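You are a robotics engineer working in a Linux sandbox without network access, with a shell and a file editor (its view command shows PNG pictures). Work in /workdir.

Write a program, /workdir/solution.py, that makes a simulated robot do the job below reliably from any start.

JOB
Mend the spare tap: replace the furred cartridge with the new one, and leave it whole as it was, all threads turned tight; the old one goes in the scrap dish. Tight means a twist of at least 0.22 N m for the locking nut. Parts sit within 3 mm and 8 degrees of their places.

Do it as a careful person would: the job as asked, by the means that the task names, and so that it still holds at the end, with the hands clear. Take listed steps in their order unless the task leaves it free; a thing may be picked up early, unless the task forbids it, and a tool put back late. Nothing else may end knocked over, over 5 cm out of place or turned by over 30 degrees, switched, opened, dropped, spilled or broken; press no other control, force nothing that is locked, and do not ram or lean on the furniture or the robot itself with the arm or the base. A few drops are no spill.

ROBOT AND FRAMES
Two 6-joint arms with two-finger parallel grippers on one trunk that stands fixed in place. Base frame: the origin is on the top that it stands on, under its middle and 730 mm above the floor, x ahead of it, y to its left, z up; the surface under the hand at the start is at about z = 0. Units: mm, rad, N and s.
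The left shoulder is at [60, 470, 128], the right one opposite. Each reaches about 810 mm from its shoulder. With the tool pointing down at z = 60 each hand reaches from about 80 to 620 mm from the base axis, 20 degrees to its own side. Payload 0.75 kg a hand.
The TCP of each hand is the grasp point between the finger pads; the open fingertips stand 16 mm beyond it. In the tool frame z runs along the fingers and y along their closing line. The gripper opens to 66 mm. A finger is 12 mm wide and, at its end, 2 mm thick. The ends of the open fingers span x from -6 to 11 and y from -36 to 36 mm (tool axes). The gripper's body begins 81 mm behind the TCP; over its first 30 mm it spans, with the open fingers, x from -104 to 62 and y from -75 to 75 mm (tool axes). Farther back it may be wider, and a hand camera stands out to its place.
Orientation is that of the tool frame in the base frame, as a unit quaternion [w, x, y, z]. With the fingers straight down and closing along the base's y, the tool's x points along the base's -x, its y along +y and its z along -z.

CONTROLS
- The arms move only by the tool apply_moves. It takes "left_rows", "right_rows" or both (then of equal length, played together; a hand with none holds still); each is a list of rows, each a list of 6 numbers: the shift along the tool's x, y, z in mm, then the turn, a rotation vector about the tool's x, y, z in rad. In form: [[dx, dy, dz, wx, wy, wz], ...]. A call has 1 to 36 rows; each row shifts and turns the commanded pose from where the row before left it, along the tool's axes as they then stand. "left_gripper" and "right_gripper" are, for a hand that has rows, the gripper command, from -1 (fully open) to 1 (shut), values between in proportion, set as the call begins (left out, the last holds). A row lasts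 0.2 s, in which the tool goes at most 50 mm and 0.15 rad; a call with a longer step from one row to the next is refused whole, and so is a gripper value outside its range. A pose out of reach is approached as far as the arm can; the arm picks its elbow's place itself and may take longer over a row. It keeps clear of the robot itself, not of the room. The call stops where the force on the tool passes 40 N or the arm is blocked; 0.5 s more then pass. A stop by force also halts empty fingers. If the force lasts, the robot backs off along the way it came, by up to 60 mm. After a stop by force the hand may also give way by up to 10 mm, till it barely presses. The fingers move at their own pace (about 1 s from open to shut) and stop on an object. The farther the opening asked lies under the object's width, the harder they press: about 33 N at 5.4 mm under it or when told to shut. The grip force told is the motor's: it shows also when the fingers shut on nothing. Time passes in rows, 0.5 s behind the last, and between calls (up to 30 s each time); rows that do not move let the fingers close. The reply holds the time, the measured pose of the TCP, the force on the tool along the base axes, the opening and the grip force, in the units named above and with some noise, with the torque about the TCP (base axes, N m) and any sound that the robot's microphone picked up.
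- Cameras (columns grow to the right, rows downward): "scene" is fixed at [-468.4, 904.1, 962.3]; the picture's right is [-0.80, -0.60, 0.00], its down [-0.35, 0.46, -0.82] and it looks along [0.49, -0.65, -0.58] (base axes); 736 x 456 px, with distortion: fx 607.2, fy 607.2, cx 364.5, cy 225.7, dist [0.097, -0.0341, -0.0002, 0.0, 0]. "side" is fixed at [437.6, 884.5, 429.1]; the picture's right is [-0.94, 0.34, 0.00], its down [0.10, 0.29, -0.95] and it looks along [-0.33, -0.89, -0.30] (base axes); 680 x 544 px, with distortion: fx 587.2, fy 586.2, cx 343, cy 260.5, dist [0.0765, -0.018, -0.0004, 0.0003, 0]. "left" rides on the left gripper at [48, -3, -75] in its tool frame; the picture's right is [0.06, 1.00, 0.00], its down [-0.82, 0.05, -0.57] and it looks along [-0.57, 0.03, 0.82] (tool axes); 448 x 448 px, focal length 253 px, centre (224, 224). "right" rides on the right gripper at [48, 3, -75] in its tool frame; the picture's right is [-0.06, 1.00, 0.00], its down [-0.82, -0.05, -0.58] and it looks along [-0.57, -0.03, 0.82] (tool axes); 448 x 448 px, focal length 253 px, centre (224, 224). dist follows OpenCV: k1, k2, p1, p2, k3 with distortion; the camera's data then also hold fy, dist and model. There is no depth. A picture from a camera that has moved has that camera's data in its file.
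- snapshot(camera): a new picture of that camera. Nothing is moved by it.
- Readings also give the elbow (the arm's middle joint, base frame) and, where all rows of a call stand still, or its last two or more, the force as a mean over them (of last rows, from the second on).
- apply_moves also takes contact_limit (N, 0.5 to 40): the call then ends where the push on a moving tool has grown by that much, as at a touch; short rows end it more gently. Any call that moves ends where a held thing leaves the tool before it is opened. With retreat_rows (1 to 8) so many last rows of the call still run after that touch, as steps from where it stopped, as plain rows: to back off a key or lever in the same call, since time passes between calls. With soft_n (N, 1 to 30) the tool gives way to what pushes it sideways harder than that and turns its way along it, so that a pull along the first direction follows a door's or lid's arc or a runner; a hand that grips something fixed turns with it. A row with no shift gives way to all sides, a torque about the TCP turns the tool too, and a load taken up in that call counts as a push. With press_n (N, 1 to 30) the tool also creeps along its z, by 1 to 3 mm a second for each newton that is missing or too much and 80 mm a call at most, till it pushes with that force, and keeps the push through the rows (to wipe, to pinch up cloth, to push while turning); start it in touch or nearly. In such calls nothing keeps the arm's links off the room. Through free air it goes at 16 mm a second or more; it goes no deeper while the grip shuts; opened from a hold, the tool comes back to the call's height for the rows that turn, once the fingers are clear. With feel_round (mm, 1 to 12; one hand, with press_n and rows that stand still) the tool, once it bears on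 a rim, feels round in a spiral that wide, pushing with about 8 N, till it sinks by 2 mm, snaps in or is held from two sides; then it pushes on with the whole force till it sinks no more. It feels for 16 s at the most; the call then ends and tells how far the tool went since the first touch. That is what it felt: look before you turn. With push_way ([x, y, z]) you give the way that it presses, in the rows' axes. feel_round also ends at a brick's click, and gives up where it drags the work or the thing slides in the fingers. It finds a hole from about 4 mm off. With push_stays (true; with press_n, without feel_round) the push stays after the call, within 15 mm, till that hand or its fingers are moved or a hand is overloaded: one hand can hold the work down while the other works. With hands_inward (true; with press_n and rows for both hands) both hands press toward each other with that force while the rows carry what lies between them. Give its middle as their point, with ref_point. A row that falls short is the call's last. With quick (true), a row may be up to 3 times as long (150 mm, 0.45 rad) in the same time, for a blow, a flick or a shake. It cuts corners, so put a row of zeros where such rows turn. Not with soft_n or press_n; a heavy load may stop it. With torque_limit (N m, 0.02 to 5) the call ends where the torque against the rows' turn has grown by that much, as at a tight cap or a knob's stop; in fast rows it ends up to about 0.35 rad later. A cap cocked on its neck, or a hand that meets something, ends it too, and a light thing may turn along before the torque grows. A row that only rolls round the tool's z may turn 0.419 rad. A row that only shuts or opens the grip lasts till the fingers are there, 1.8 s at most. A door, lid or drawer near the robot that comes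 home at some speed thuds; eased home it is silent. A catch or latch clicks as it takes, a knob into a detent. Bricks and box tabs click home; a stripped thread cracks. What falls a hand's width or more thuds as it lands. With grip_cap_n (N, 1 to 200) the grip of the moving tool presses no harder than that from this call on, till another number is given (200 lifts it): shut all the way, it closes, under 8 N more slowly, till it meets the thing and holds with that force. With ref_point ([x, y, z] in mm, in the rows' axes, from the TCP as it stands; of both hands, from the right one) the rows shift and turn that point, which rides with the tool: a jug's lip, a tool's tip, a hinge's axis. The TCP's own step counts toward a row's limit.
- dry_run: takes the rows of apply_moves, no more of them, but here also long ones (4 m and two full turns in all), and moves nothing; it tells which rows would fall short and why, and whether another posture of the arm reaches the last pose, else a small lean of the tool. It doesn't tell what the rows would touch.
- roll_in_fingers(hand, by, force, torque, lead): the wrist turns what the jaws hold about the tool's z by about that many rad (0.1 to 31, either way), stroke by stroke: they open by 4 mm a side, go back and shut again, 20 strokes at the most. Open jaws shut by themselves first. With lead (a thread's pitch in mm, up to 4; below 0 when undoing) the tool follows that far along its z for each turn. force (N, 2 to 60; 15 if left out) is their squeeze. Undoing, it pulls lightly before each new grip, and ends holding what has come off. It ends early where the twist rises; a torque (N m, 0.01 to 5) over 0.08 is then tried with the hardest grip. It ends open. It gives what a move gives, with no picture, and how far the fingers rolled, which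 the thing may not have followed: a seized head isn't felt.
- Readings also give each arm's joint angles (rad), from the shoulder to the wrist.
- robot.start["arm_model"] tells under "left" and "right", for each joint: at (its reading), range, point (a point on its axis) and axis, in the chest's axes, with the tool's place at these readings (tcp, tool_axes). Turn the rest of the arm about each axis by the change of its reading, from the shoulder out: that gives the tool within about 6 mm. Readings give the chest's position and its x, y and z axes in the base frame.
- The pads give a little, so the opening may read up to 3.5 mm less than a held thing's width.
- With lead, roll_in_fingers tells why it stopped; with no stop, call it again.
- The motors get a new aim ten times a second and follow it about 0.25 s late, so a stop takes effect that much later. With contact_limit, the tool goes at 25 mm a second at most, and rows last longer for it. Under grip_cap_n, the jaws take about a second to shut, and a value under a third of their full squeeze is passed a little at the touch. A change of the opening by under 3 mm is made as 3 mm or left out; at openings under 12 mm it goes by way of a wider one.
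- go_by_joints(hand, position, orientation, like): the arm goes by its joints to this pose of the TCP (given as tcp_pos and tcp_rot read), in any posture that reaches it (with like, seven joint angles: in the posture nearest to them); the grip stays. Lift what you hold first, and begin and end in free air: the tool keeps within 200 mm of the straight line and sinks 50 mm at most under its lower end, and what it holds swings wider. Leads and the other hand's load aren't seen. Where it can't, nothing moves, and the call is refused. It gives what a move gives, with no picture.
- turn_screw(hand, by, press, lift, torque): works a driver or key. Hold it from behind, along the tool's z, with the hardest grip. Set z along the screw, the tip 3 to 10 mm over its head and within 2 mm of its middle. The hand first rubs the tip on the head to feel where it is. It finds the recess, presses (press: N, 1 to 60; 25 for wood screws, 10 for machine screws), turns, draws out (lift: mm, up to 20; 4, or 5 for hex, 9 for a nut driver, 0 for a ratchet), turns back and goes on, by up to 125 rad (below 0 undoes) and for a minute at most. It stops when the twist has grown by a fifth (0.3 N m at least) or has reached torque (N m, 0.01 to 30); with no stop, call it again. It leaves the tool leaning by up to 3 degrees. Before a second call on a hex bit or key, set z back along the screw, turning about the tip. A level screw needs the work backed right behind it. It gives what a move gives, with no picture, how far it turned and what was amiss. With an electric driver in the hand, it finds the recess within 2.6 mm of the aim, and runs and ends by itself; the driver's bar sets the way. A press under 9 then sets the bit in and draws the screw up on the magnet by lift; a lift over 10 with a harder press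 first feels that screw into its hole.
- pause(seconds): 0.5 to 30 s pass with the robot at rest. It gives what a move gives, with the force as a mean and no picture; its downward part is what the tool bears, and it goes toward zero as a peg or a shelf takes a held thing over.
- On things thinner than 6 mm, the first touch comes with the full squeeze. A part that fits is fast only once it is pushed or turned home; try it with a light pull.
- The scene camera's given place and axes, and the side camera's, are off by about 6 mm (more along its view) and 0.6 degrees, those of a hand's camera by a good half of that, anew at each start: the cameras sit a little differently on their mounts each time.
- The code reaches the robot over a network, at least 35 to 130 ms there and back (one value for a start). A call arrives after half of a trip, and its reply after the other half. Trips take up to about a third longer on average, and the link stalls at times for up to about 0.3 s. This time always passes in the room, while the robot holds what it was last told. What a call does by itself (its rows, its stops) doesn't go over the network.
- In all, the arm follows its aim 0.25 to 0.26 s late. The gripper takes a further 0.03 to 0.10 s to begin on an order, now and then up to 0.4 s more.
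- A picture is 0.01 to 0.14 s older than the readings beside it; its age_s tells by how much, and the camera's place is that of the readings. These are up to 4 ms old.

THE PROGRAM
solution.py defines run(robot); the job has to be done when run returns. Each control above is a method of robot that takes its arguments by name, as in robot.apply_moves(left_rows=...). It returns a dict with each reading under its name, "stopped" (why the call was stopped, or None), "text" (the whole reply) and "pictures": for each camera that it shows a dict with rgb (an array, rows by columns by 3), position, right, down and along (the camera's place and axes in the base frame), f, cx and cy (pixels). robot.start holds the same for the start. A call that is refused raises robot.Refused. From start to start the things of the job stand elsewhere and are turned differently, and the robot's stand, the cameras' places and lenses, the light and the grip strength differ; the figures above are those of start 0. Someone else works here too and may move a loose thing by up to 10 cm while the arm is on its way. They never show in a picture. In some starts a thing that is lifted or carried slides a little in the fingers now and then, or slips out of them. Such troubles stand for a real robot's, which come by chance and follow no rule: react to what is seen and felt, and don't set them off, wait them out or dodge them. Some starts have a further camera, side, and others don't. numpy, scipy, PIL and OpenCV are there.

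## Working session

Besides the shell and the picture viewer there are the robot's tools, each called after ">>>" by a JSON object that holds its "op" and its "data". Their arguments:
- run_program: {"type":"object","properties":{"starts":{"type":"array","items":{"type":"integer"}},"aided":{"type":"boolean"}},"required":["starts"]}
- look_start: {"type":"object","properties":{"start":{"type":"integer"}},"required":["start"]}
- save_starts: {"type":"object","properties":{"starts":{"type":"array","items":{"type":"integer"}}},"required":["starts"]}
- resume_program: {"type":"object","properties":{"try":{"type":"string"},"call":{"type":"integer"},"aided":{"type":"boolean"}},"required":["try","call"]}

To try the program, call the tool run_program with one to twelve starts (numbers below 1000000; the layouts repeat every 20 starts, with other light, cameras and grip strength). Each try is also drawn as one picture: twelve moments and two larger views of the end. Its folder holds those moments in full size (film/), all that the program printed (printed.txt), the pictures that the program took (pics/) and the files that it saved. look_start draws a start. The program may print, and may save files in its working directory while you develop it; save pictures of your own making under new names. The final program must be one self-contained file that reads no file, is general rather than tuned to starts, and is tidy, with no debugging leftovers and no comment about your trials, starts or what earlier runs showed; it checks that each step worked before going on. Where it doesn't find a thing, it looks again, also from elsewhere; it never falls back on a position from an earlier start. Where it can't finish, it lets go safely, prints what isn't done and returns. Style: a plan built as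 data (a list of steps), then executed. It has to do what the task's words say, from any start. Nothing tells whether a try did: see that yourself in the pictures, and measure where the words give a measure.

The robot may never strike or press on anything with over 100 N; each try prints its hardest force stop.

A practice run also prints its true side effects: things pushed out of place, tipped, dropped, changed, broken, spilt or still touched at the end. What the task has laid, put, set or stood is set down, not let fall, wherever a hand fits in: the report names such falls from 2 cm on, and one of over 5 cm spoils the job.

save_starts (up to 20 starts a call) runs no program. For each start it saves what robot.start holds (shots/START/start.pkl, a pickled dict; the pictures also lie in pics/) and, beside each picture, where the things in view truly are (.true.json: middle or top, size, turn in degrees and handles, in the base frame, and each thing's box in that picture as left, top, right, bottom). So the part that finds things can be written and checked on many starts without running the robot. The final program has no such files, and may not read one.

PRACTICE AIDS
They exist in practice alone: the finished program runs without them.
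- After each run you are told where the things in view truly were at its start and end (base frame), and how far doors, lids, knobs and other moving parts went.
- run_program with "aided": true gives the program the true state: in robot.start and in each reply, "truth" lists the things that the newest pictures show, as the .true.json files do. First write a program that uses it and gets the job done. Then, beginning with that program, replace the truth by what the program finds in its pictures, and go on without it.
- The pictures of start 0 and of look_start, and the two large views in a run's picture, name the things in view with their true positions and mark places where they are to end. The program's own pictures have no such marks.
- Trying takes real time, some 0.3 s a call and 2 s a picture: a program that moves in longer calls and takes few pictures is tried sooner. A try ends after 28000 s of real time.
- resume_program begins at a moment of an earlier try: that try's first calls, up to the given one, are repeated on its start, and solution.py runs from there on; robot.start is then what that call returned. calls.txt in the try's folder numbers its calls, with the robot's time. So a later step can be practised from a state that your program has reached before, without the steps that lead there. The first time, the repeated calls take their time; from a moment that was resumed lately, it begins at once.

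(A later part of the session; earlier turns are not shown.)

```bash
cd /workdir && cat src/c_survey.py src/d_parts.py
```

```text
# ---------------------------------------------------------------- the board and the tap's plate

# Boxes as (x0, x1, y0, y1, z0, z1). The tap's frame has its origin on its axis and y along its spout.
PLATE = (-60.0, 60.0, -75.0, 85.0, 15.0, 28.0)
BOARD = (-125.0, 125.0, -310.0, 310.0, 0.0, 13.5)
BOARD_TOP = 15.0
DISH = (-45.0, 45.0, -55.0, 55.0, 19.0, 37.0)
LEVER_DOTS = np.array([[-3.55, 6.0, 24.0], [3.55, 6.0, 24.0]])
LEVER_SEAT, LEVER_TOP = 161.0, 185.0
WOOD, RED = 0.1, 0.8


def sample(image, pixels, border=cv2.BORDER_REPLICATE):
    pixels = pixels.astype(np.float32)
    return cv2.remap(image, pixels[..., 0], pixels[..., 1], cv2.INTER_LINEAR, borderMode=border)


def warmth(rgb):
    """How much redder than green a colour is: wood is warm, the plate and the table are not."""
    return np.log((rgb[..., 0] + 3.0) / (rgb[..., 1] + 3.0))


def unhidden(shot):
    """Mask of the picture without the hand's own fingers."""
    p, R = shot.arm.pose_at(shot.q)
    camera, mask = shot.camera(), np.ones(shot.rgb.shape[:2], np.uint8)
    for side in (-1, 1):
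        inner = shot.gap / 2 - 1
        corners = [(x, side * (inner + dy), z) for x0, x1, width, z in ((-8, 13, 5, 18), (-22, 24, 34, -50))
                   for x in (x0, x1) for dy in (0, width)]
        cv2.fillConvexPoly(mask, cv2.convexHull(camera.project(p + np.array(corners) @ R.T).astype(np.int32)), 0)
    return mask


def visible(shot, points, mask=None):
    """Which of these points lie within the picture and clear of the fingers."""
    camera, mask = shot.camera(), unhidden(shot) if mask is None else mask
    pixels = camera.project(points)
    inside = (pixels > 3).all(-1) & (pixels < np.array(mask.shape[::-1]) - 4).all(-1)
    inside &= (points - camera.p) @ camera.R[:, 2] > 20
    column, row = np.moveaxis(np.where(inside[..., None], pixels, 0).astype(int), -1, 0)
    return inside & (mask[row, column] > 0)


def find_rectangle(shots, box, limit, polarity, yaw=None):
    """Coarse place (x, y, yaw) of a box whose warmth is over (+1) or under (-1) a limit, unlike its ground's."""
    yaws = radians(np.arange(-90, 90, 2)) if yaw is None else yaw + radians(span(30, 2))
    cell, rim = 3.0, 12.0
    xs, ys = np.arange(-60, 560, cell), np.arange(-600, 600, cell)
    grid = lattice(xs, ys, [box[5]]).reshape(len(xs), len(ys), 3)
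    evidence = np.zeros(grid.shape[:2], np.float32)
    for shot in shots:
        warm = warmth(sample(shot.rgb.astype(np.float32), shot.camera().project(grid)))
        evidence += np.clip((warm - limit) / 0.12, -1, 1) * visible(shot, grid)
    evidence = polarity * np.clip(evidence, -1, 1)
    half = np.array([box[1] - box[0], box[3] - box[2]]) / 2
    steps = span(norm(half + rim), cell)
    offsets = lattice(steps, steps).reshape(len(steps), len(steps), 2)
    best = (-np.inf, None)
    for yaw in yaws:
        beyond = (np.abs(offsets @ rot_z(yaw)[:2, :2]) - half).max(-1)
        inside, outside = (cv2.filter2D(evidence, -1, strip / strip.sum(), borderType=cv2.BORDER_CONSTANT)
                           for strip in ((beyond <= 0) & (beyond > -2 * rim), (beyond > 0) & (beyond < rim)))
        score = np.minimum(inside, -outside) + 0.1 * (inside - outside)
        i, j = np.unravel_index(score.argmax(), score.shape)
        if score[i, j] > best[0]:
            middle = rot_z(yaw) @ [(box[0] + box[1]) / 2, (box[2] + box[3]) / 2, 0]
            best = (score[i, j], np.r_[(grid[i, j] - middle)[:2], yaw])
    dbg("rectangle", best)  #D
    return best[1] if best[0] > 0.38 else None


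def outlines(tap, board, eye):
    """Ends and outward normals of the plate's and the board's outlines, as seen from `eye`."""
    starts, ends, normals = [], [], []
    for (x0, x1, y0, y1, z0, z1), place in ((PLATE, tap), (BOARD, board)):
        corners = placed(place, [(x0, y0, 0), (x1, y0, 0), (x1, y1, 0), (x0, y1, 0)])
        outward = np.array([(0, -1, 0), (1, 0, 0), (0, 1, 0), (-1, 0, 0)]) @ rot_z(place[2]).T
        level = np.where(np.sum((eye - corners) * outward, 1) > 0, z0, z1)[:, None] * UP
        starts.append(corners + level)
        ends.append(np.roll(corners, -1, 0) + level)
        normals.append(outward)
    return np.vstack(starts), np.vstack(ends), np.vstack(normals)


def find_edges(shot, tap, board, reach):
    """Rows of (outline's number, column, row) where wood ends, within `reach` pixels of the outlines."""
    camera, image, mask = shot.camera(), shot.rgb.astype(np.float32), unhidden(shot)
    spots = placed(tap, lattice(span(150, 10), span(250, 10), [BOARD_TOP]))
    warm = warmth(sample(image, camera.project(spots)[None]))[0][visible(shot, spots, mask)]
    wood = np.median(warm[warm > WOOD]) if (warm > WOOD).any() else 0.3
    across, found = np.arange(-reach - 5, reach + 5.01, 0.5), [np.zeros((0, 3))]
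    for number, (a, b, outward) in enumerate(zip(*outlines(tap, board, camera.p))):
        on_plate = number < 4
        points = a + np.arange(5, norm(b - a) - 4, 3 if on_plate else 6)[:, None] * unit(b - a)
        points = points[visible(shot, points, mask)]
        if not len(points):
            continue
        pixels = camera.project(points)
        along = unit(camera.project(points + unit(b - a)) - pixels)
        normal = np.c_[along[:, 1], -along[:, 0]]
        to_wood = camera.project(points + (outward if on_plate else -outward)) - pixels
        normal *= np.sign(np.sum(to_wood * normal, 1))[:, None]
        lines = pixels[:, None] + across[:, None] * normal[:, None]
        profile = np.mean([sample(image, lines + k * along[:, None]) for k in (-1.5, -0.5, 0.5, 1.5)], 0)
        rise = gaussian_filter1d(profile[..., 0] - profile[..., 1], 2.0, axis=1, order=1)
        smooth = gaussian_filter1d(profile, 2.0, axis=1)
        warm = warmth(smooth) - wood
        cold = (warm < -0.17) & (warm > -0.75) & (smooth[..., 1] < 245) & (sample(mask, lines) > 0)
        valid = np.roll(np.abs(warm) < 0.16, -7, 1) & np.roll(cold, 7, 1)
        valid[:, :10] = valid[:, -10:] = False
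        rows, k = np.arange(len(points)), np.where(valid, rise, 0).argmax(1)
        before, peak, after = rise[rows, k - 1], rise[rows, k], rise[rows, k + 1]
        good = valid[rows, k] & (peak > 0.6) & (peak >= before) & (peak >= after)
        shift = across[k] + 0.25 * (before - after) / np.minimum(before - 2 * peak + after, -1e-6)
        found.append(np.c_[np.full(len(points), number), pixels + shift[:, None] * normal][good])
    return np.vstack(found)


def edge_misses(camera, tap, board, edges):
    a, b, _ = outlines(tap, board, camera.p)
    lines = np.cross(a - camera.p, b - camera.p) @ camera.R
    lines = (lines / norm(lines[:, :2], axis=1, keepdims=True))[edges[:, 0].astype(int)]
    return np.sum(lines[:, :2] * (edges[:, 1:] - camera.centre), 1) + lines[:, 2] * camera.f


def find_dots(shot, near, reach, axis=UP):
    """Pixels of the lever's red and blue dot within `reach` mm of the point `near`, or None."""
    camera = shot.camera()
    scale = camera.f / ((near - camera.p) @ camera.R[:, 2])
    image = cv2.GaussianBlur(shot.rgb.astype(np.float32), (0, 0), 0.7)
    size = int(8 * scale) | 1
    found = []
    for own, others in ((0, [1, 2]), (2, [0, 1])):
        tint = image[..., own] - image[..., others].max(-1)
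        tint = cv2.morphologyEx(np.maximum(tint, -10), cv2.MORPH_TOPHAT, np.ones((size, size), np.uint8))
        count, labels, stats, centres = cv2.connectedComponentsWithStats((tint > 28).astype(np.uint8))
        blobs = []
        for k in range(1, count):
            area = stats[k, 4]
            if 3 < area / scale ** 2 < 45 and area > 0.5 * stats[k, 2] * stats[k, 3] \
                    and norm(centres[k] - camera.project(near)) < reach * scale:
                inside = cv2.dilate((labels == k).astype(np.uint8), np.ones((5, 5))) > 0
                weight = np.clip(tint[inside] - 0.3 * tint[inside].max(), 0, None)
                blobs.append((tint[inside].max(), weight @ np.argwhere(inside)[:, ::-1] / weight.sum()))
        found.append(blobs)
    pairs = [(min(r, b), np.array([red, blue])) for r, red in found[0] for b, blue in found[1]
             if 5.5 < norm(np.subtract(*camera.on_plane([red, blue], near, axis))) < 9]
    return max(pairs, key=lambda pair: pair[0])[1] if pairs else None


class Survey:
    """Fits the arms' errors, and the places of the tap and the board, to the edges in pictures."""
    ERROR_SIGMA = np.array([0.015, 0.01, 0.01, 0.05, 0.03, 0.03] + [3.0] * 3 + [0.006] * 3 + [3.0, 3.0, 2.0])
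    FREE = np.array([30.0, 30.0, 0.1])

    def __init__(self, tap):
        self.tap, self.board = tap, np.array([-1e4, 0, 0])  # the board stays out of sight till it is found
        self.views = []

    def add(self, shot):
        """Refine the fit by a picture of the whole tap. Tells whether that picture fits well."""
        view = {"shot": shot, "dots": find_dots(shot, at_height(self.tap, LEVER_TOP), 45)}
        self.views.append(view)
        for reach in (40, 20, 8, 3):
            view["edges"] = find_edges(shot, self.tap, self.board, reach)
            self.fit(shot.arm, max(0.3, reach / 10))
        misses = np.abs(edge_misses(shot.camera(), self.tap, self.board, view["edges"]))
        dots = shot.camera().project(placed(self.tap, LEVER_DOTS + LEVER_SEAT * UP))
        dbg("survey", len(misses), (view["edges"][:, 0] < 4).sum(), "med %.2f" % np.median(misses), None if view["dots"] is None else (shot.camera().project(placed(self.tap, LEVER_DOTS + LEVER_SEAT * UP)) - view["dots"]).ravel(), "dq", np.degrees(shot.arm.errors[:6]), shot.arm.errors[6:9], np.degrees(shot.arm.errors[9:12]), shot.arm.errors[12:], "tap", self.tap * [1, 1, 57.3], self.board * [1, 1, 57.3])  #D
        if (misses < 0.6).sum() < 30 or view["dots"] is not None and np.abs(dots - view["dots"]).max() > 5:
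            self.views.pop()
            self.fit(shot.arm, 0.3)
            return False
        return True

    def add_board(self):
        """Find the board in the pictures so far, and take its edges into the fit."""
        shots = [view["shot"] for view in self.views]
        board = find_rectangle(shots, BOARD, WOOD / 2, 1)
        if board is None:
            raise Trouble("the board is not to be seen")
        self.board = board
        for reach in (20, 8, 3):
            for view in self.views:
                view["edges"] = find_edges(view["shot"], self.tap, self.board, reach)
            self.fit(shots[0].arm, max(0.3, reach / 10))
        dbg("board", self.board * [1, 1, 57.3], self.tap * [1, 1, 57.3])  #D

    def follow(self, shot):
        """Place the tap anew by its plate's edges in one picture, if they show clearly."""
        camera, tap = shot.camera(), self.tap
        for reach in (12, 3):
            edges = find_edges(shot, tap, self.board, reach)
            edges = edges[edges[:, 0] < 4]
            tap = robust_fit(lambda x: (edge_misses(camera, x, self.board, edges), 0.1),
                             tap, self.tap, np.array([3, 3, 0.03]), reach / 8)
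        dbg("follow", len(edges), (np.abs(edge_misses(camera, tap, self.board, edges)) < 1).sum(), (tap - self.tap) * [1, 1, 57.3])  #D
        if (np.abs(edge_misses(camera, tap, self.board, edges)) < 1).sum() >= 20:
            self.tap = tap

    def fit(self, arm, scale):
        """The first arm's pictures place the tap and the board; the other arm is fitted to those."""
        views = [view for view in self.views if view["shot"].arm is arm]
        first = len(views) == len(self.views)

        def misses(x):
            found, weights = [np.zeros(0)], [np.zeros(0)]
            for view in views:
                camera = view["shot"].camera(x[:15])
                found.append(edge_misses(camera, x[15:18], x[18:], view["edges"]))
                weights.append(np.full(len(view["edges"]), 0.1))
                if view["dots"] is not None:
                    dots = camera.project(placed(x[15:18], LEVER_DOTS + LEVER_SEAT * UP))
                    found.append((dots - view["dots"]).ravel())
                    weights.append(np.full(4, 0.5))
            return np.concatenate(found), np.concatenate(weights)

        places = np.r_[self.tap, self.board]
        sigma = np.r_[self.ERROR_SIGMA, np.tile(self.FREE, 2) * (1 if first else 1e-5)]
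        x = robust_fit(misses, np.r_[arm.errors, places], np.r_[np.zeros(15), places], sigma, scale)
        arm.errors, self.tap, self.board = x[:15], x[15:18], x[18:]


# ---------------------------------------------------------------- the parts

@dataclass(eq=False)
class Part:
    """A round part. Its frame has its origin in its foot, and is the tap's frame when it is seated.

    seat: its foot's height on the tap; entry: the foot's height where it begins to fit closely;
    hold: the TCP's height over its foot; grips: the tool's orientations on it, the best first;
    profile: the corners (radius, height) of its section; rings: its edges from above, as `outline` takes them;
    marks: such rings on its surface, each with its colour; pad: the radius and height at which it is pressed.
    It is on the "tap", on the "board", in the "dish", in the "hand", "askew" or "lost".
    """
    name: str
    radius: float
    height: float
    seat: float
    entry: float
    hold: float
    joint: str
    grips: list
    profile: tuple
    rings: list
    marks: list
    pad: tuple = None
    handle: float = 0.0
    ribbed: bool = False
    goal: str = "tap"

    def __post_init__(self):
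        self.where, self.foot, self.R = "tap", self.seat * UP, np.eye(3)

    @property
    def opening(self):
        return min(2 * self.radius + 19, Arm.OPENING)

    @property
    def yaw(self):
        return heading(self.R[:, 0])

    @property
    def middle(self):
        return self.foot + self.R[:, 2] * self.height / 2

    @property
    def sides(self):
        """All yaws (degrees) at which the fingers can close on it."""
        return [side + off for side in (-90, 90) for off in (0, 30, -30)] if self.handle else range(0, 360, 15)

    def catches(self):
        """All ways to take it: the TCP, the tool's orientation, and the width between the fingers."""
        wall = np.mean([z for radius, z in self.profile if radius > self.radius - 0.5]) + 4 * self.R[2, 2]
        for lean in range(-165, 181, 15):
            for grip in grips(self.sides, lean):
                yield wall * UP - 9 * grip[:, 2], grip, 2 * self.radius
            for grip in grips((-90, 90), lean) if self.handle else ():
                yield HANDLE_MIDDLE - 7 * grip[:, 2], grip, HANDLE_WIDTH
                grip = expm([0, pi / 2, 0]) @ grip
                yield HANDLE_MIDDLE - 13 * grip[:, 2], grip, HANDLE_THICKNESS


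ALL_ROUND = (0, 120, -120, 60, -60, 180)
ANY_SIDE = (0, 30, -30, 60, -60, 90, -90, 135, -135, 180)
NECK_RINGS = [(18.5, 131.5, 180), (15.5, 131.0, 180), (25.0, 120.0, 110)]
NECK_TOP = 131.0
HANDLE_MIDDLE, HANDLE_WIDTH, HANDLE_THICKNESS = np.array([0.0, 54.0, 19.7]), 21.0, 7.5
HANDLE_EDGES = HANDLE_MIDDLE + lattice((-0.5, 0.5), span(27, 3), (-0.5, 0.5)) * [HANDLE_WIDTH, 1, HANDLE_THICKNESS]
RIB = lattice((-14.8, -18.0), (-2.3, 2.3), (13.0, 34.0))


def grips(yaws, lean=0):
    return [down(radians(yaw)) @ expm([0, -radians(lean), 0]) for yaw in yaws]


def cartridge(name, colour, **more):
    rib_in_view = grips((30, -30, 15, -15, 0, 40, -40), lean=15) + grips((0, 15, -15, 30, -30, 40, -40))
    profile = ((15, 0), (15, 37), (11, 37.5), (11, 41.5), (4.7, 42), (4.7, 61))
    rings = [(3.75, 62, 180), (4.75, 60.5, 180), (4.6, 42, 90), (10.75, 41.5, 140), (11, 37.5, 100), (14.75, 37, 130),
             (15, 0, 80)]
    marks = [(4.5, 53, 180, "brass"), (12, 20, 70, colour)]
    return Part(name, 15.0, 62.0, 111.0, 131.0, 41.0, "key", rib_in_view, profile, rings, marks, **more)


def make_parts():
    """The parts, in the order in which they come off, and the new cartridge, which has yet to be found."""
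    new = cartridge("new cartridge", "blue", ribbed=True)
    new.where, new.foot = "lost", None
    parts = [Part("lever", 21.0, 24.0, LEVER_SEAT, 173.0, 19.5, "push", grips((-90, 90)),
                  profile=((6.5, 0), (21, 0), (21, 21), (18.4, 24)), rings=[],
                  marks=[(12, 12, 180, "grey")], pad=(13, 24.5), handle=88.0),
             Part("dome", 25.5, 42.0, 119.0, 151.0, 33.0, "push", grips((0, 90, -90, 180, 45, -45, 135, -135)),
                  profile=((23.5, 0), (25.7, 0), (25.7, 34), (24.5, 37.5), (12, 41.7)),
                  rings=[(24.5, 37.5, 180), (12, 41.7, 180), (26.2, 33, 90), (26, 0, 70)],
                  marks=[(15, 21, 180, "grey")], pad=(18, 40)),
             Part("nut", 22.5, 27.0, 123.0, 149.0, 23.5, "thread", grips(ANY_SIDE),
                  profile=((19.5, 0), (22.6, 0), (22.6, 26.5), (11.5, 26.5)),
                  rings=[(22.75, 26.5, 180), (11.5, 26.2, 180), (22.7, 0, 70)], marks=[(19, 13, 180, "brass")]),
             cartridge("old cartridge", "brown", goal="dish"), new]
    return {part.name: part for part in parts}
```

```bash
cd /workdir && cat src/e_sight.py src/f_bench.py
```

```text
# ---------------------------------------------------------------- seeing the parts

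CLEAR, FAINT = 0.26, 0.12  # least scores of a part's rings, and of its whole contour


def is_colour(rgb, colour):
    red, blue = warmth(rgb), warmth(rgb[..., ::-1])
    return {"grey": (abs(red) < 0.2) & (abs(blue) < 0.25), "brass": blue < -0.7, "blue": blue - red > 0.5,
            "brown": red > 0.08}[colour]


def outline(rings, toward):
    """Points and tangents of rings (radius, height, degrees that show on each side of the heading `toward`)."""
    radius, height, angle = np.array([(r, z, a) for r, z, arc in rings for a in span(arc - 1, 18 / np.sqrt(r))]).T
    cos, sin = np.cos(radians(angle) + toward), np.sin(radians(angle) + toward)
    return np.c_[radius * cos, radius * sin, height], np.c_[-sin, cos, 0 * sin]


@cache
def contour(profile, spacing):
    """A round body's edges for an eye on its +x side. A hole, which tells top from bottom, counts threefold.

    Gives points, tangents, two planes for each point, and before how many of them the eye has to be.
    """
    corners = np.array([(0, profile[0][1]), *profile, (0, profile[-1][1])], float)
    sides, rows = unit(np.diff(corners, axis=0)), []
    for (radius, z), top, below, above in zip(corners[1:], corners[2:, 1], sides, sides[1:]):
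        weight = 3 if z in corners[[0, -1], 1] and 6 < radius < 13 else 1
        for angle in np.linspace(0, 2 * pi, int(2 * pi * radius * weight / spacing) + 4, endpoint=False):
            out = rot_z(angle)[:, 0]
            point = radius * out + z * UP
            planes = [(*normal, -normal @ point) for normal in (dz * out - dr * UP for dr, dz in (below, above))]
            rows.append((point, np.cross(UP, out), planes, 1 + (below[0] * above[1] < below[1] * above[0])))
        for height, side in product(np.arange(z + 2, top - 2, spacing), (-1, 1)):
            rows.append(((0.17 * radius, 0.985 * side * radius, height), UP, [(1, 0, 0, -2.5 * radius)] * 2, 1))
    return [np.array(column) for column in zip(*rows)]


class Sight:
    """Measures parts in a picture by laying their outlines on its edges."""

    def __init__(self, shot):
        self.shot, self.camera = shot, shot.camera()
        self.rgb, self.mask = shot.rgb.astype(np.float32), unhidden(shot)
        gy, gx = np.gradient(cv2.GaussianBlur(np.log(self.rgb + 25), (0, 0), 0.9), axis=(0, 1))
        crest = cv2.dilate((gx * gx + gy * gy).sum(-1), np.ones((5, 5), np.uint8))
        # An edge is a vector at twice its normal's angle, of length 1 on the crest of a clear one.
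        edges = np.dstack([(gx * gx - gy * gy).sum(-1), (2 * gx * gy).sum(-1)])
        edges *= (self.mask / (crest + 0.035 ** 2))[..., None]
        self.edges = cache(lambda blur: cv2.GaussianBlur(edges, (0, 0), blur) if blur else edges)

    def covers(self, points):
        return visible(self.shot, points, self.mask) & (norm(points - self.camera.p, axis=-1) < 430)

    def on_edges(self, points, tangents, blur):
        """How well each point lies on an edge; as complex numbers, its pixel and its direction squared."""
        pixels = self.camera.project(points)
        along = ((self.camera.project(points + tangents) - pixels) @ [1, 1j]) ** 2
        along /= np.abs(along) + 1e-3
        edges = sample(self.edges(blur), pixels, cv2.BORDER_CONSTANT)
        return -edges[..., 0] * along.real - edges[..., 1] * along.imag, pixels @ [1, 1j], along

    def match(self, points, tangents, blur=0.0):
        """How well each row of points lies on edges: about 0.1 by chance, over 0.3 on a part."""
        return self.on_edges(points, tangents, blur)[0].mean(-1)

    def match_contour(self, part, feet, axes, blur, spacing):
        """As `match`, for a part in each of these poses. Edges on one side or of one direction count less."""
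        points, tangents, planes, needed = contour(part.profile, spacing)
        R = frames(axes, self.camera.p - feet).swapaxes(1, 2)
        eye = np.c_[np.einsum("nij,nj->ni", R, self.camera.p - feet), np.ones(len(feet))]
        shows = np.sum(eye @ planes.transpose(1, 2, 0) > 0, axis=0) >= needed
        weights = shows / shows.sum(1, keepdims=True)
        scores, pixels, along = self.on_edges(feet[:, None] + points @ R, tangents @ R, blur)
        scores, outward = scores * weights, pixels - np.sum(pixels * weights, 1, keepdims=True)
        lopsided = np.abs(np.sum(scores * along, 1)) + np.abs(np.sum(scores * outward / (np.abs(outward) + 1e-3), 1))
        return scores.sum(1) - lopsided / 2

    def shows_marks(self, part, feet, axes):
        """Whether the colours are right for a part in each of these poses."""
        R, right = frames(axes, self.camera.p - feet).swapaxes(1, 2), True
        for *ring, colour in part.marks:
            pixels = self.camera.project(feet[:, None] + outline([ring], 0)[0][::5] @ R)
            right &= is_colour(sample(self.rgb, pixels), colour).mean(1) > 0.25
        return right

    def settle(self, rings, foot, R, reach, pivot=None, axis=UP):
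        """The best fit (score, foot, orientation) of rings near a pose.

        reach: how far to seek along x, y and z, and how far to tilt about `axis` through `pivot`.
        """
        points, tangents = (rows @ R.T for rows in outline(rings, heading((self.camera.p - foot) @ R)))
        pivot = foot if pivot is None else pivot
        pixel = norm(foot + rings[0][1] * R[:, 2] - self.camera.p) / self.camera.f
        steps = (3 * pixel, 3 * pixel, 5 * pixel, radians(4))
        trials = lattice(*[span(far, step) for far, step in zip(reach, steps)])
        for blur, shrink in ((2.0, 0.5), (1.0, 0.25), (0, 0.12), (0, 0.06), (0, 0)):
            tilts = Rotation.from_rotvec(-trials[:, 3:] * axis).as_matrix()
            scores = self.match(pivot + (foot - pivot + trials[:, None, :3] + points) @ tilts, tangents @ tilts, blur)
            best = trials[np.argmax(scores - 3 * trials[:, 3] ** 2)]
            trials = best + lattice(*[span(2 * (far > 0), 1) * step * shrink for far, step in zip(reach, steps)])
        tilt = expm(best[3] * axis)
        return scores.max(), pivot + tilt @ (foot - pivot + best[:3]), tilt @ R

    def patch(self, points):
        """Mask of the pixels that a convex body covers."""
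        mask = np.zeros(self.rgb.shape[:2], np.uint8)
        corners = cv2.convexHull(np.round(self.camera.project(points) * 16).astype(np.int32))
        return cv2.fillConvexPoly(mask, corners, 1, shift=4) > 0

    def rib_turn(self, foot, R):
        """How far the new cartridge is turned from R, if its white rib faces the camera; else None."""
        def cylinder(radius, low, high):
            return self.patch(foot + outline([(radius, low, 180), (radius, high, 180)], 0)[0] @ R.T)

        wall = cylinder(14.5, 1, 37) & ~cylinder(12, 37, 43) & (self.mask > 0)
        blue = warmth(self.rgb[..., ::-1]) - warmth(self.rgb)
        light = np.log(self.rgb[..., :2].sum(-1) + 6)
        pale, bright = 2 - 4 * blue / max(np.median(blue[wall]), 0.5), 5 * (light - np.median(light[wall])) - 2
        white = (np.clip(pale, -1, 1) + np.clip(bright, -1, 1)) / 2
        turns = heading((foot - self.camera.p) @ R) + radians(span(75, 1))
        ribs = [self.patch(foot + RIB @ (R @ rot_z(turn)).T) & wall for turn in turns]
        scores = gaussian_filter1d([white[rib].sum() for rib in ribs], 2.0, mode="nearest")
        best = scores.argmax()
        dbg("rib", best - 75, scores[best].round(), ribs[best].sum())  #D
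        return wrap(turns[best]) if scores[best] > max(0.25 * ribs[best].sum(), 30) and abs(best - 75) < 53 else None

    def lever_pose(self, foot, R):
        """The lever's pose by its dots, if they show near the pose that is given; else None."""
        dots = find_dots(self.shot, foot + LEVER_DOTS[0, 2] * R[:, 2], 18, R[:, 2])
        if dots is None:
            return None
        rays = self.camera.ray(dots)
        rays /= -(rays @ R[:, 2])[:, None]
        red, blue = self.camera.p + rays * norm(LEVER_DOTS[1] - LEVER_DOTS[0]) / norm(rays[1] - rays[0])
        R = R @ rot_z(heading((blue - red) @ R))
        return red - R @ LEVER_DOTS[0], R

    def pose(self, part, foot, R, *search):
        """The pose of a part near the one that is given, sought as by `settle`; None if it is not seen."""
        if part.handle:
            pose = self.lever_pose(foot, R)
            log_pose(self, part, 1, pose)  #D
            return pose
        score, foot, R = self.settle(part.rings, foot, R, *search)
        turn = self.rib_turn(foot, R) if part.ribbed else None
        log_pose(self, part, score, (foot, R @ rot_z(turn or 0)))  #D
        return (foot, R @ rot_z(turn or 0)) if score > CLEAR else None


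class Search:
    """Finds a part, however it lies, in several pictures at once. A pose is its middle and its axis."""

    def __init__(self, part, sights):
        self.part, self.sights = part, sights

    def vote(self, measure, middles, axes, *options):
        """The sum of a measure over the pictures that cover each pose, and the number of those."""
        total, count = np.zeros(len(middles)), np.zeros(len(middles))
        for sight in self.sights:
            seen = np.flatnonzero(sight.covers(middles))
            count[seen] += 1
            for rows in (seen[first:first + 2000] for first in range(0, len(seen), 2000)):
                feet = middles[rows] - axes[rows] * self.part.height / 2
                total[rows] += measure(sight, self.part, feet, axes[rows], *options)
        return total, count

    def plausible(self, middles, axes):
        right, count = self.vote(Sight.shows_marks, middles, axes)
        return right > count / 2

    def scores(self, middles, axes, blur, spacing):
        total, count = self.vote(Sight.match_contour, middles, axes, blur, spacing)
        return total / (count + 0.5)

    def refine(self, middle, axis):
        moves = lattice(*[(-1, 0, 1)] * 5)
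        for blur, step in ((2, 4), (2, 3), (1.3, 2.5), (1.3, 2), (0.8, 1.3), (0.8, 1), (0, 0.6), (0, 0.4)):
            tilts = moves[:, 3:] @ frames(axis, self.sights[0].camera.p - middle).T[:2]
            middles, axes = middle + step * moves[:, :3], unit(axis + step * tilts / 25)
            scores = self.scores(middles, axes, blur, 4)
            middle, axis = middles[scores.argmax()], axes[scores.argmax()]
        return scores.max(), middle, axis

    def best(self, middles, axes):
        """The pose that fits best, at or close by one of these; None if none is borne out."""
        keep = self.plausible(middles, axes)
        middles, axes = middles[keep], axes[keep]
        scores, fits = self.scores(middles, axes, 2, 7), []
        while len(fits) < 10 and scores.max(initial=0) > 0:
            middle, axis = middles[scores.argmax()], axes[scores.argmax()]
            fits.append(self.refine(middle, axis))
            scores[(norm(middles - middle, axis=1) < 15) & (axes @ axis > 0.6)] = 0
        fits.sort(key=lambda fit: -fit[0])
        dbg("search", self.part.name, [s.shot.index for s in self.sights], len(middles), " | ".join(f"{f[0]:.2f} {f[1]} t{np.degrees(np.arccos(f[2][2])):.0f}" for f in fits[:3]))  #D
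        return next((fit[1:] for fit in fits if fit[0] > FAINT and self.plausible(fit[1][None], fit[2][None])), None)

    def still_there(self, by_handle):
        """Whether the first picture shows the part, or its handle, where it was."""
        part = self.part
        if by_handle:
            feet = part.foot + lattice(span(3, 1), span(3, 1), [0])
            return self.sights[0].match(feet[:, None] + HANDLE_EDGES @ part.R.T, part.R[:, 1], 1.0).max() > CLEAR
        score, middle, _ = self.refine(part.middle, part.R[:, 2])
        dbg("fetch", round(score, 2), middle - part.middle)  #D
        return score > FAINT / 1.5 and norm((middle - part.middle)[:2]) < 7

    def orientation(self, middle, axis):
        """The part's orientation about this axis, by its handle if it has one; None if that does not show."""
        turns = frames(axis, self.part.R @ [1, 0, 0.1]) @ np.array([rot_z(turn) for turn in radians(range(360))])
        if not self.part.handle:
            return turns[0]
        points = middle + (HANDLE_EDGES - self.part.height / 2 * UP) @ turns.swapaxes(1, 2)
        scores = np.mean([sight.match(points, turns[:, None, :, 1], 1.0) for sight in self.sights], 0)
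        dbg("handle", scores.max().round(2))  #D
        return turns[scores.argmax()] if scores.max() > FAINT else None


# ---------------------------------------------------------------- what stands where

# An obstacle is a box and a margin round it, at a place.
MAST = [((0, 0, 0, 0, 0, 95), 45), ((0, 0, 0, 0, 0, 1000), 23)]
SPOUT = ((0, 0, 0, 115, 50, 115), 14)
DISH_WALLS = [((-43, 43, y, y, 0, DISH[5]), 3) for y in (-53, 53)] + [((x, x, -53, 53, 0, DISH[5]), 3) for x in (-43, 43)]
LEAFLET = [((160 + z / 1.8, 400, -80, 600, 0, z + 45), 0) for z in range(0, 230, 45)]  # it leans back behind the board
# The way from a fallen part: how far back along the tool, and how far up from there.
FETCH_WAY = [(0, 0), (25, 0), (50, 0), (50, 35), (50, 70), (50, 105)]
FETCH_PLAY = 12.0
FROM_ABOVE = -np.cos(radians(40))  # a hand that leans less than this on a part can stand it up by itself
MEETING_PLACES = [(x, y, z) for x in (270, 200) for y in (0, 90, -90) for z in (340, 400)]


def hand_points(gap):
    """Points on the hand's outside, in the tool frame."""
    fingers = [(x * (1 + (16 - z) / 100), side * (gap / 2 + 3 + 0.42 * (16 - z)), z)
               for x in (-7, 11) for side in (-1, 1) for z in (16, 0, -20, -40, -60, -80)]
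    palm = lattice((-24, 24), (-40, -15, 15, 40), (-55,))
    body = lattice(np.linspace(-104, 62, 7), np.linspace(-75, 75, 7), (-81,))
    camera = lattice((40, 75), (-22, 22), (-65,))
    return np.vstack([fingers, palm, body, camera])


def beside(points, place, box):
    """How far points lie from a box, as seen from above."""
    x, y, _ = ((points - at_height(place, 0)) @ rot_z(place[2])).T
    return np.hypot(x - np.clip(x, *box[:2]), y - np.clip(y, *box[2:4]))


def clearance(points, obstacles, from_above=False):
    """How far each point lies from the nearest obstacle."""
    least, z = np.inf, points[:, 2]
    for place, box, margin in obstacles:
        aside = beside(points, place, box) - margin
        least = np.minimum(least, aside if from_above else np.max([aside, z - box[5], box[4] - z], 0))
    return least


class Bench:
    """What is known of the things' places, and which hand can take a part from one to another."""

    def __init__(self, arms):
        self.arms = arms
        self.parts = make_parts()
        self.survey = self.dish = None

    def on_axis(self, z):
        return at_height(self.survey.tap, z)

    def stack(self, but=None):
        """The parts on the tap, the uppermost first."""
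        return [part for part in self.parts.values() if part.where == "tap" and part is not but]

    def tap_top(self, but=None):
        return max([NECK_TOP] + [part.foot[2] + part.height for part in self.stack(but)])

    def grounded(self, points):
        """The points, each put down on what lies under it."""
        points = np.array(points) * [1, 1, 0]
        for place, box, z in ((self.survey.board, BOARD, BOARD_TOP), (self.survey.tap, PLATE, PLATE[5]),
                              (self.dish, DISH, DISH[4])):
            points[beside(points, place, box) == 0, 2] = z
        return points

    def obstacles(self, but=None, tap=True):
        found = [((0, 0, 0), *piece) for piece in MAST]
        if self.survey is not None:
            found += [(self.survey.board, *step) for step in LEAFLET]
        if tap:
            found += [(self.survey.tap, *body) for body in (((0, 0, 0, 0, 0, self.tap_top()), 27), SPOUT, (PLATE, 0))]
        if self.dish is not None:
            found += [(self.dish, *wall) for wall in DISH_WALLS]
        for part in self.parts.values():
            if part is not but and part.where in ("board", "dish"):
                place, top = at_height(part.foot, part.yaw), part.foot[2] + part.height
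                found += [(place, (0, 0, 0, 0, 0, top), part.radius), (place, (0, 0, 0, part.handle, 0, top), 12)]
        return found

    def resting_poses(self, part, places):
        """The middles and axes of the ways in which a part can rest at these places, the tap included."""
        ways = [(UP, part.height / 2)] + [(rot_z(turn)[:, 0], part.radius) for turn in np.arange(16) * pi / 8]
        if part.joint != "key":
            ways.append((-UP, part.height / 2))
        ground = self.grounded(places)
        ground = ground[clearance(ground + 12 * UP, self.obstacles(part)) > 0]
        middles = [ground + height * UP for _, height in ways]
        axes = [np.tile(axis, (len(ground), 1)) for axis, _ in ways]
        if norm((places - self.on_axis(0))[:, :2], axis=1).min() < 5:
            middles += [self.on_axis(part.seat + part.height / 2 + rise) for rise in range(0, 50, 4)]
            axes += [UP for _ in range(0, 50, 4)]
        return np.vstack(middles), np.vstack(axes)

    def travel_height(self, a, b, hang, but=None):
        """The height at which the TCP may go from a to b with something that hangs so far under it."""
        near_tap = self.survey is None or norm(np.linspace(a[:2], b[:2], 30) - self.survey.tap[:2], axis=1).min() < 170
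        return (self.tap_top(but) if near_tap else 115.0) + hang + 14

    @staticmethod
    def room(arm, p, R, obstacles, gap=Arm.OPENING):
        """How easily a hand takes a pose: 1 with room and reach to spare, 0 or less not at all."""
        return min(clearance(p + hand_points(gap) @ R.T, obstacles).min() / 12, arm.ease(p, R))

    def way_room(self, arm, p, R, obstacles, gap=Arm.OPENING, hang=FINGERTIPS):
        """As `room`, for a pose and the way up from it, which slants where the arm's reach ends."""
        room = self.room(arm, p, R, obstacles, gap)
        if room <= 0:
            return room
        aloft = at_height(p, self.travel_height(p, p, hang))
        top = arm.within_reach(aloft, R)[0]
        points = (np.linspace(p, top, 6)[:, None] + hand_points(gap) @ R.T).reshape(-1, 3)
        ease = max(arm.ease(aloft, R, exact=False), 0.6 - norm(top - aloft) / 200)
        return min(room, clearance(points, obstacles).min() / 12, ease)

    def ease(self, arm, part, foot, R, where):
        """How easily the tool, turned as R, gets at a part that stands at `foot`, on the scale of `room`."""
        p, obstacles = foot + part.hold * UP, self.obstacles(part, tap=where != "tap")
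        if where == "board":
            ease = self.way_room(arm, p, R, obstacles, part.opening, part.hold)
        else:
            aloft = at_height(p, self.travel_height(p, p, part.hold, part))
            ease = min(self.room(arm, p, R, obstacles, part.opening), arm.ease(aloft, R, exact=False))
        return min(ease, arm.ease(foot + (part.height + 30) * UP, R))

    def holds(self, part):
        return [(arm, grip) for grip in part.grips for arm in self.arms]

    def route(self, part, goal):
        """The hand, its grip on the part, and where, at which place and how turned it will leave the part.

        Where no grip serves at both ends, the part is first put down within reach of a better one.
        Gives None if no usual grip gets at it.
        """
        def first_ease(hold):
            return self.ease(hold[0], part, part.foot, part.R @ hold[1], part.where)

        holds, best, route = self.holds(part), 0, None
        for rank, hold in enumerate(holds):
            ease = first_ease(hold) - 0.005 * rank
            if ease > best + 0.05:
                last_ease, foot, yaw = self.end_pose([hold], part, goal)
                if min(ease, last_ease) > best:
                    best, route = min(ease, last_ease), (*hold, goal, foot, yaw)
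        if best < 0.2 and goal != "board":
            first = max(holds + [(arm, rot_z(pi) @ grip) for arm, grip in holds], key=first_ease)
            ease, foot, yaw = self.relay(first, part)
            if min(ease, first_ease(first)) > best + 0.1:
                route = (*first, "board", foot, yaw)
        dbg("ease", best, route and first_ease(route[:2]))  #D
        return route if route and (part.where == "tap" or first_ease(route[:2]) > 0.25) else None

    def relay(self, first, part):
        """As `end_pose`, for a place on the board from which the part is easily taken on to where it belongs."""
        ease, second = max(((self.end_pose([hold], part, part.goal)[0], hold) for hold in self.holds(part)),
                           key=lambda option: option[0])
        last_ease, foot, yaw = self.end_pose([first, second], part, "board")
        return min(ease, last_ease), foot, yaw

    def ends(self, holds, part, goal):
        """The places and yaws in which a part may be left at a goal, each with the most ease that it allows."""
        yaw = self.survey.tap[2]
        if goal == "tap":
            yield 1, self.on_axis(part.seat), yaw
        elif goal == "dish":
            yield from ((1, at_height(self.dish, DISH[4]), part.yaw + turn) for turn in radians(ANY_SIDE))
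        else:
            obstacles = self.obstacles(part) + [(self.dish, DISH, 0)]
            spots = placed(self.survey.board, lattice(np.arange(-90, 76, 15), span(240, 10), [BOARD_TOP]))
            reach = cdist(spots, [arm.shoulder for arm, _ in holds]).max(1)
            spots = spots[np.argsort(norm(spots - self.on_axis(0), axis=1) + 0.5 * reach)]
            for turn in radians(ALL_ROUND):
                free = np.min([clearance(spots + along * rot_z(yaw + turn)[:, 1], obstacles, from_above=True)
                               for along in np.linspace(0, part.handle, 4)], 0) - part.radius
                yield from zip(np.minimum(free / 35, 0.5 if turn else 1), spots, repeat(yaw + turn))

    def end_pose(self, holds, part, goal):
        """The ease, place and yaw of the easiest pose in which each of these holds can leave a part at its goal."""
        best = (0, None, None)
        for ease, foot, yaw in self.ends(holds, part, goal):
            for arm, grip in holds:
                if ease > best[0] + 0.05:
                    ease = min(ease, self.ease(arm, part, foot, rot_z(yaw) @ grip, goal))
            if ease > best[0] + 0.05:
                best = ease, foot, yaw
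            if ease > 0.9:
                break
        return best

    def any_grip(self, part):
        """How to take up a part however it lies: the hand, its TCP and orientation in the part's frame, the width."""
        obstacles, options = self.obstacles(part), []
        for tcp, grip, width in part.catches():
            R = part.R @ grip
            if R[2, 2] > -0.64 or abs(R[2, 1]) > 0.45:
                continue
            p = part.foot + part.R @ tcp
            way = p + np.array([-back * R[:, 2] + up * UP for back, up in FETCH_WAY])
            points = (way[:, None] + hand_points(width + FETCH_PLAY) @ R.T).reshape(-1, 3)
            room = min(clearance(points, obstacles).min() / 8, (points - self.grounded(points))[:, 2].min() / 3,
                       1 if grip[2, 2] < FROM_ABOVE else self.second_grip(part, tcp, grip)[0], 1)
            for arm in self.arms if room > 0 else ():
                ease = min(room, arm.ease(p, R), arm.ease(way[2], R))
                if ease > 0:
                    options.append((ease + 0.3 * R[2, 2] ** 2 + width / 100, arm, tcp, grip, width))
        if not options:
            raise Trouble(f"the {part.name} is out of reach")
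        dbg("any grip", len(options), max(o[0] for o in options))  #D
        return max(options, key=lambda option: option[0])[1:]

    @staticmethod
    def second_grip(part, tcp, grip):
        """The room that is left for the other hand on a part that is held so, and that hand's best grip."""
        hand = hand_points(part.opening)
        hand = hand[hand[:, 2] < -30]
        options = []
        for other in grips(part.sides) + (grips((-90, 90), 20) + grips((-90, 90), -20) if part.handle else []):
            parallel = abs(other[:, 1] @ grip[:, 1])
            apart = cdist(tcp + hand @ grip.T, part.hold * UP + hand @ other.T).min() if parallel < 0.55 else 0
            options.append((min(apart / 25 - 0.6, 1) - parallel / 5, other))
        return max(options, key=lambda option: option[0])

    def meeting(self, giver, taker, grip):
        """The pose in the air at which both hands get at the held part most easily, the taker by this grip."""
        part, own = giver.held, giver.grasp[1].T
        across = unit(own[:, 2] - grip[:, 2])
        ahead = np.cross(across, own[:, 1])
        local = frames(across, ahead * np.copysign(1, ahead @ own[:, 2]))
        world = frames(unit(taker.shoulder - giver.shoulder), -UP)
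        obstacles, options = self.obstacles(), []
        for middle, swing, tip in product(MEETING_PLACES, radians((0, 25, -25)), radians(range(-90, 91, 30))):
            R = rot_z(swing) @ world @ rot_z(tip) @ local.T
            foot = middle - R[:, 2] * part.height / 2
            ease = self.room(giver, *giver.holding(foot, R), obstacles)
            for height in (part.hold, part.height + 70):
                ease = min(ease, self.room(taker, foot + height * R[:, 2], R @ grip, obstacles)) if ease > 0 else 0
            options.append((ease - 0.1 * abs(tip), foot, R))
            if options[-1][0] > 0.9:
                break
        ease, foot, R = max(options, key=lambda option: option[0])
        dbg("meeting", ease, foot, R[:, 2] * 10)  #D
        if ease <= 0:
            raise Trouble(f"the hands cannot meet at the {part.name}")
        return foot, R
```

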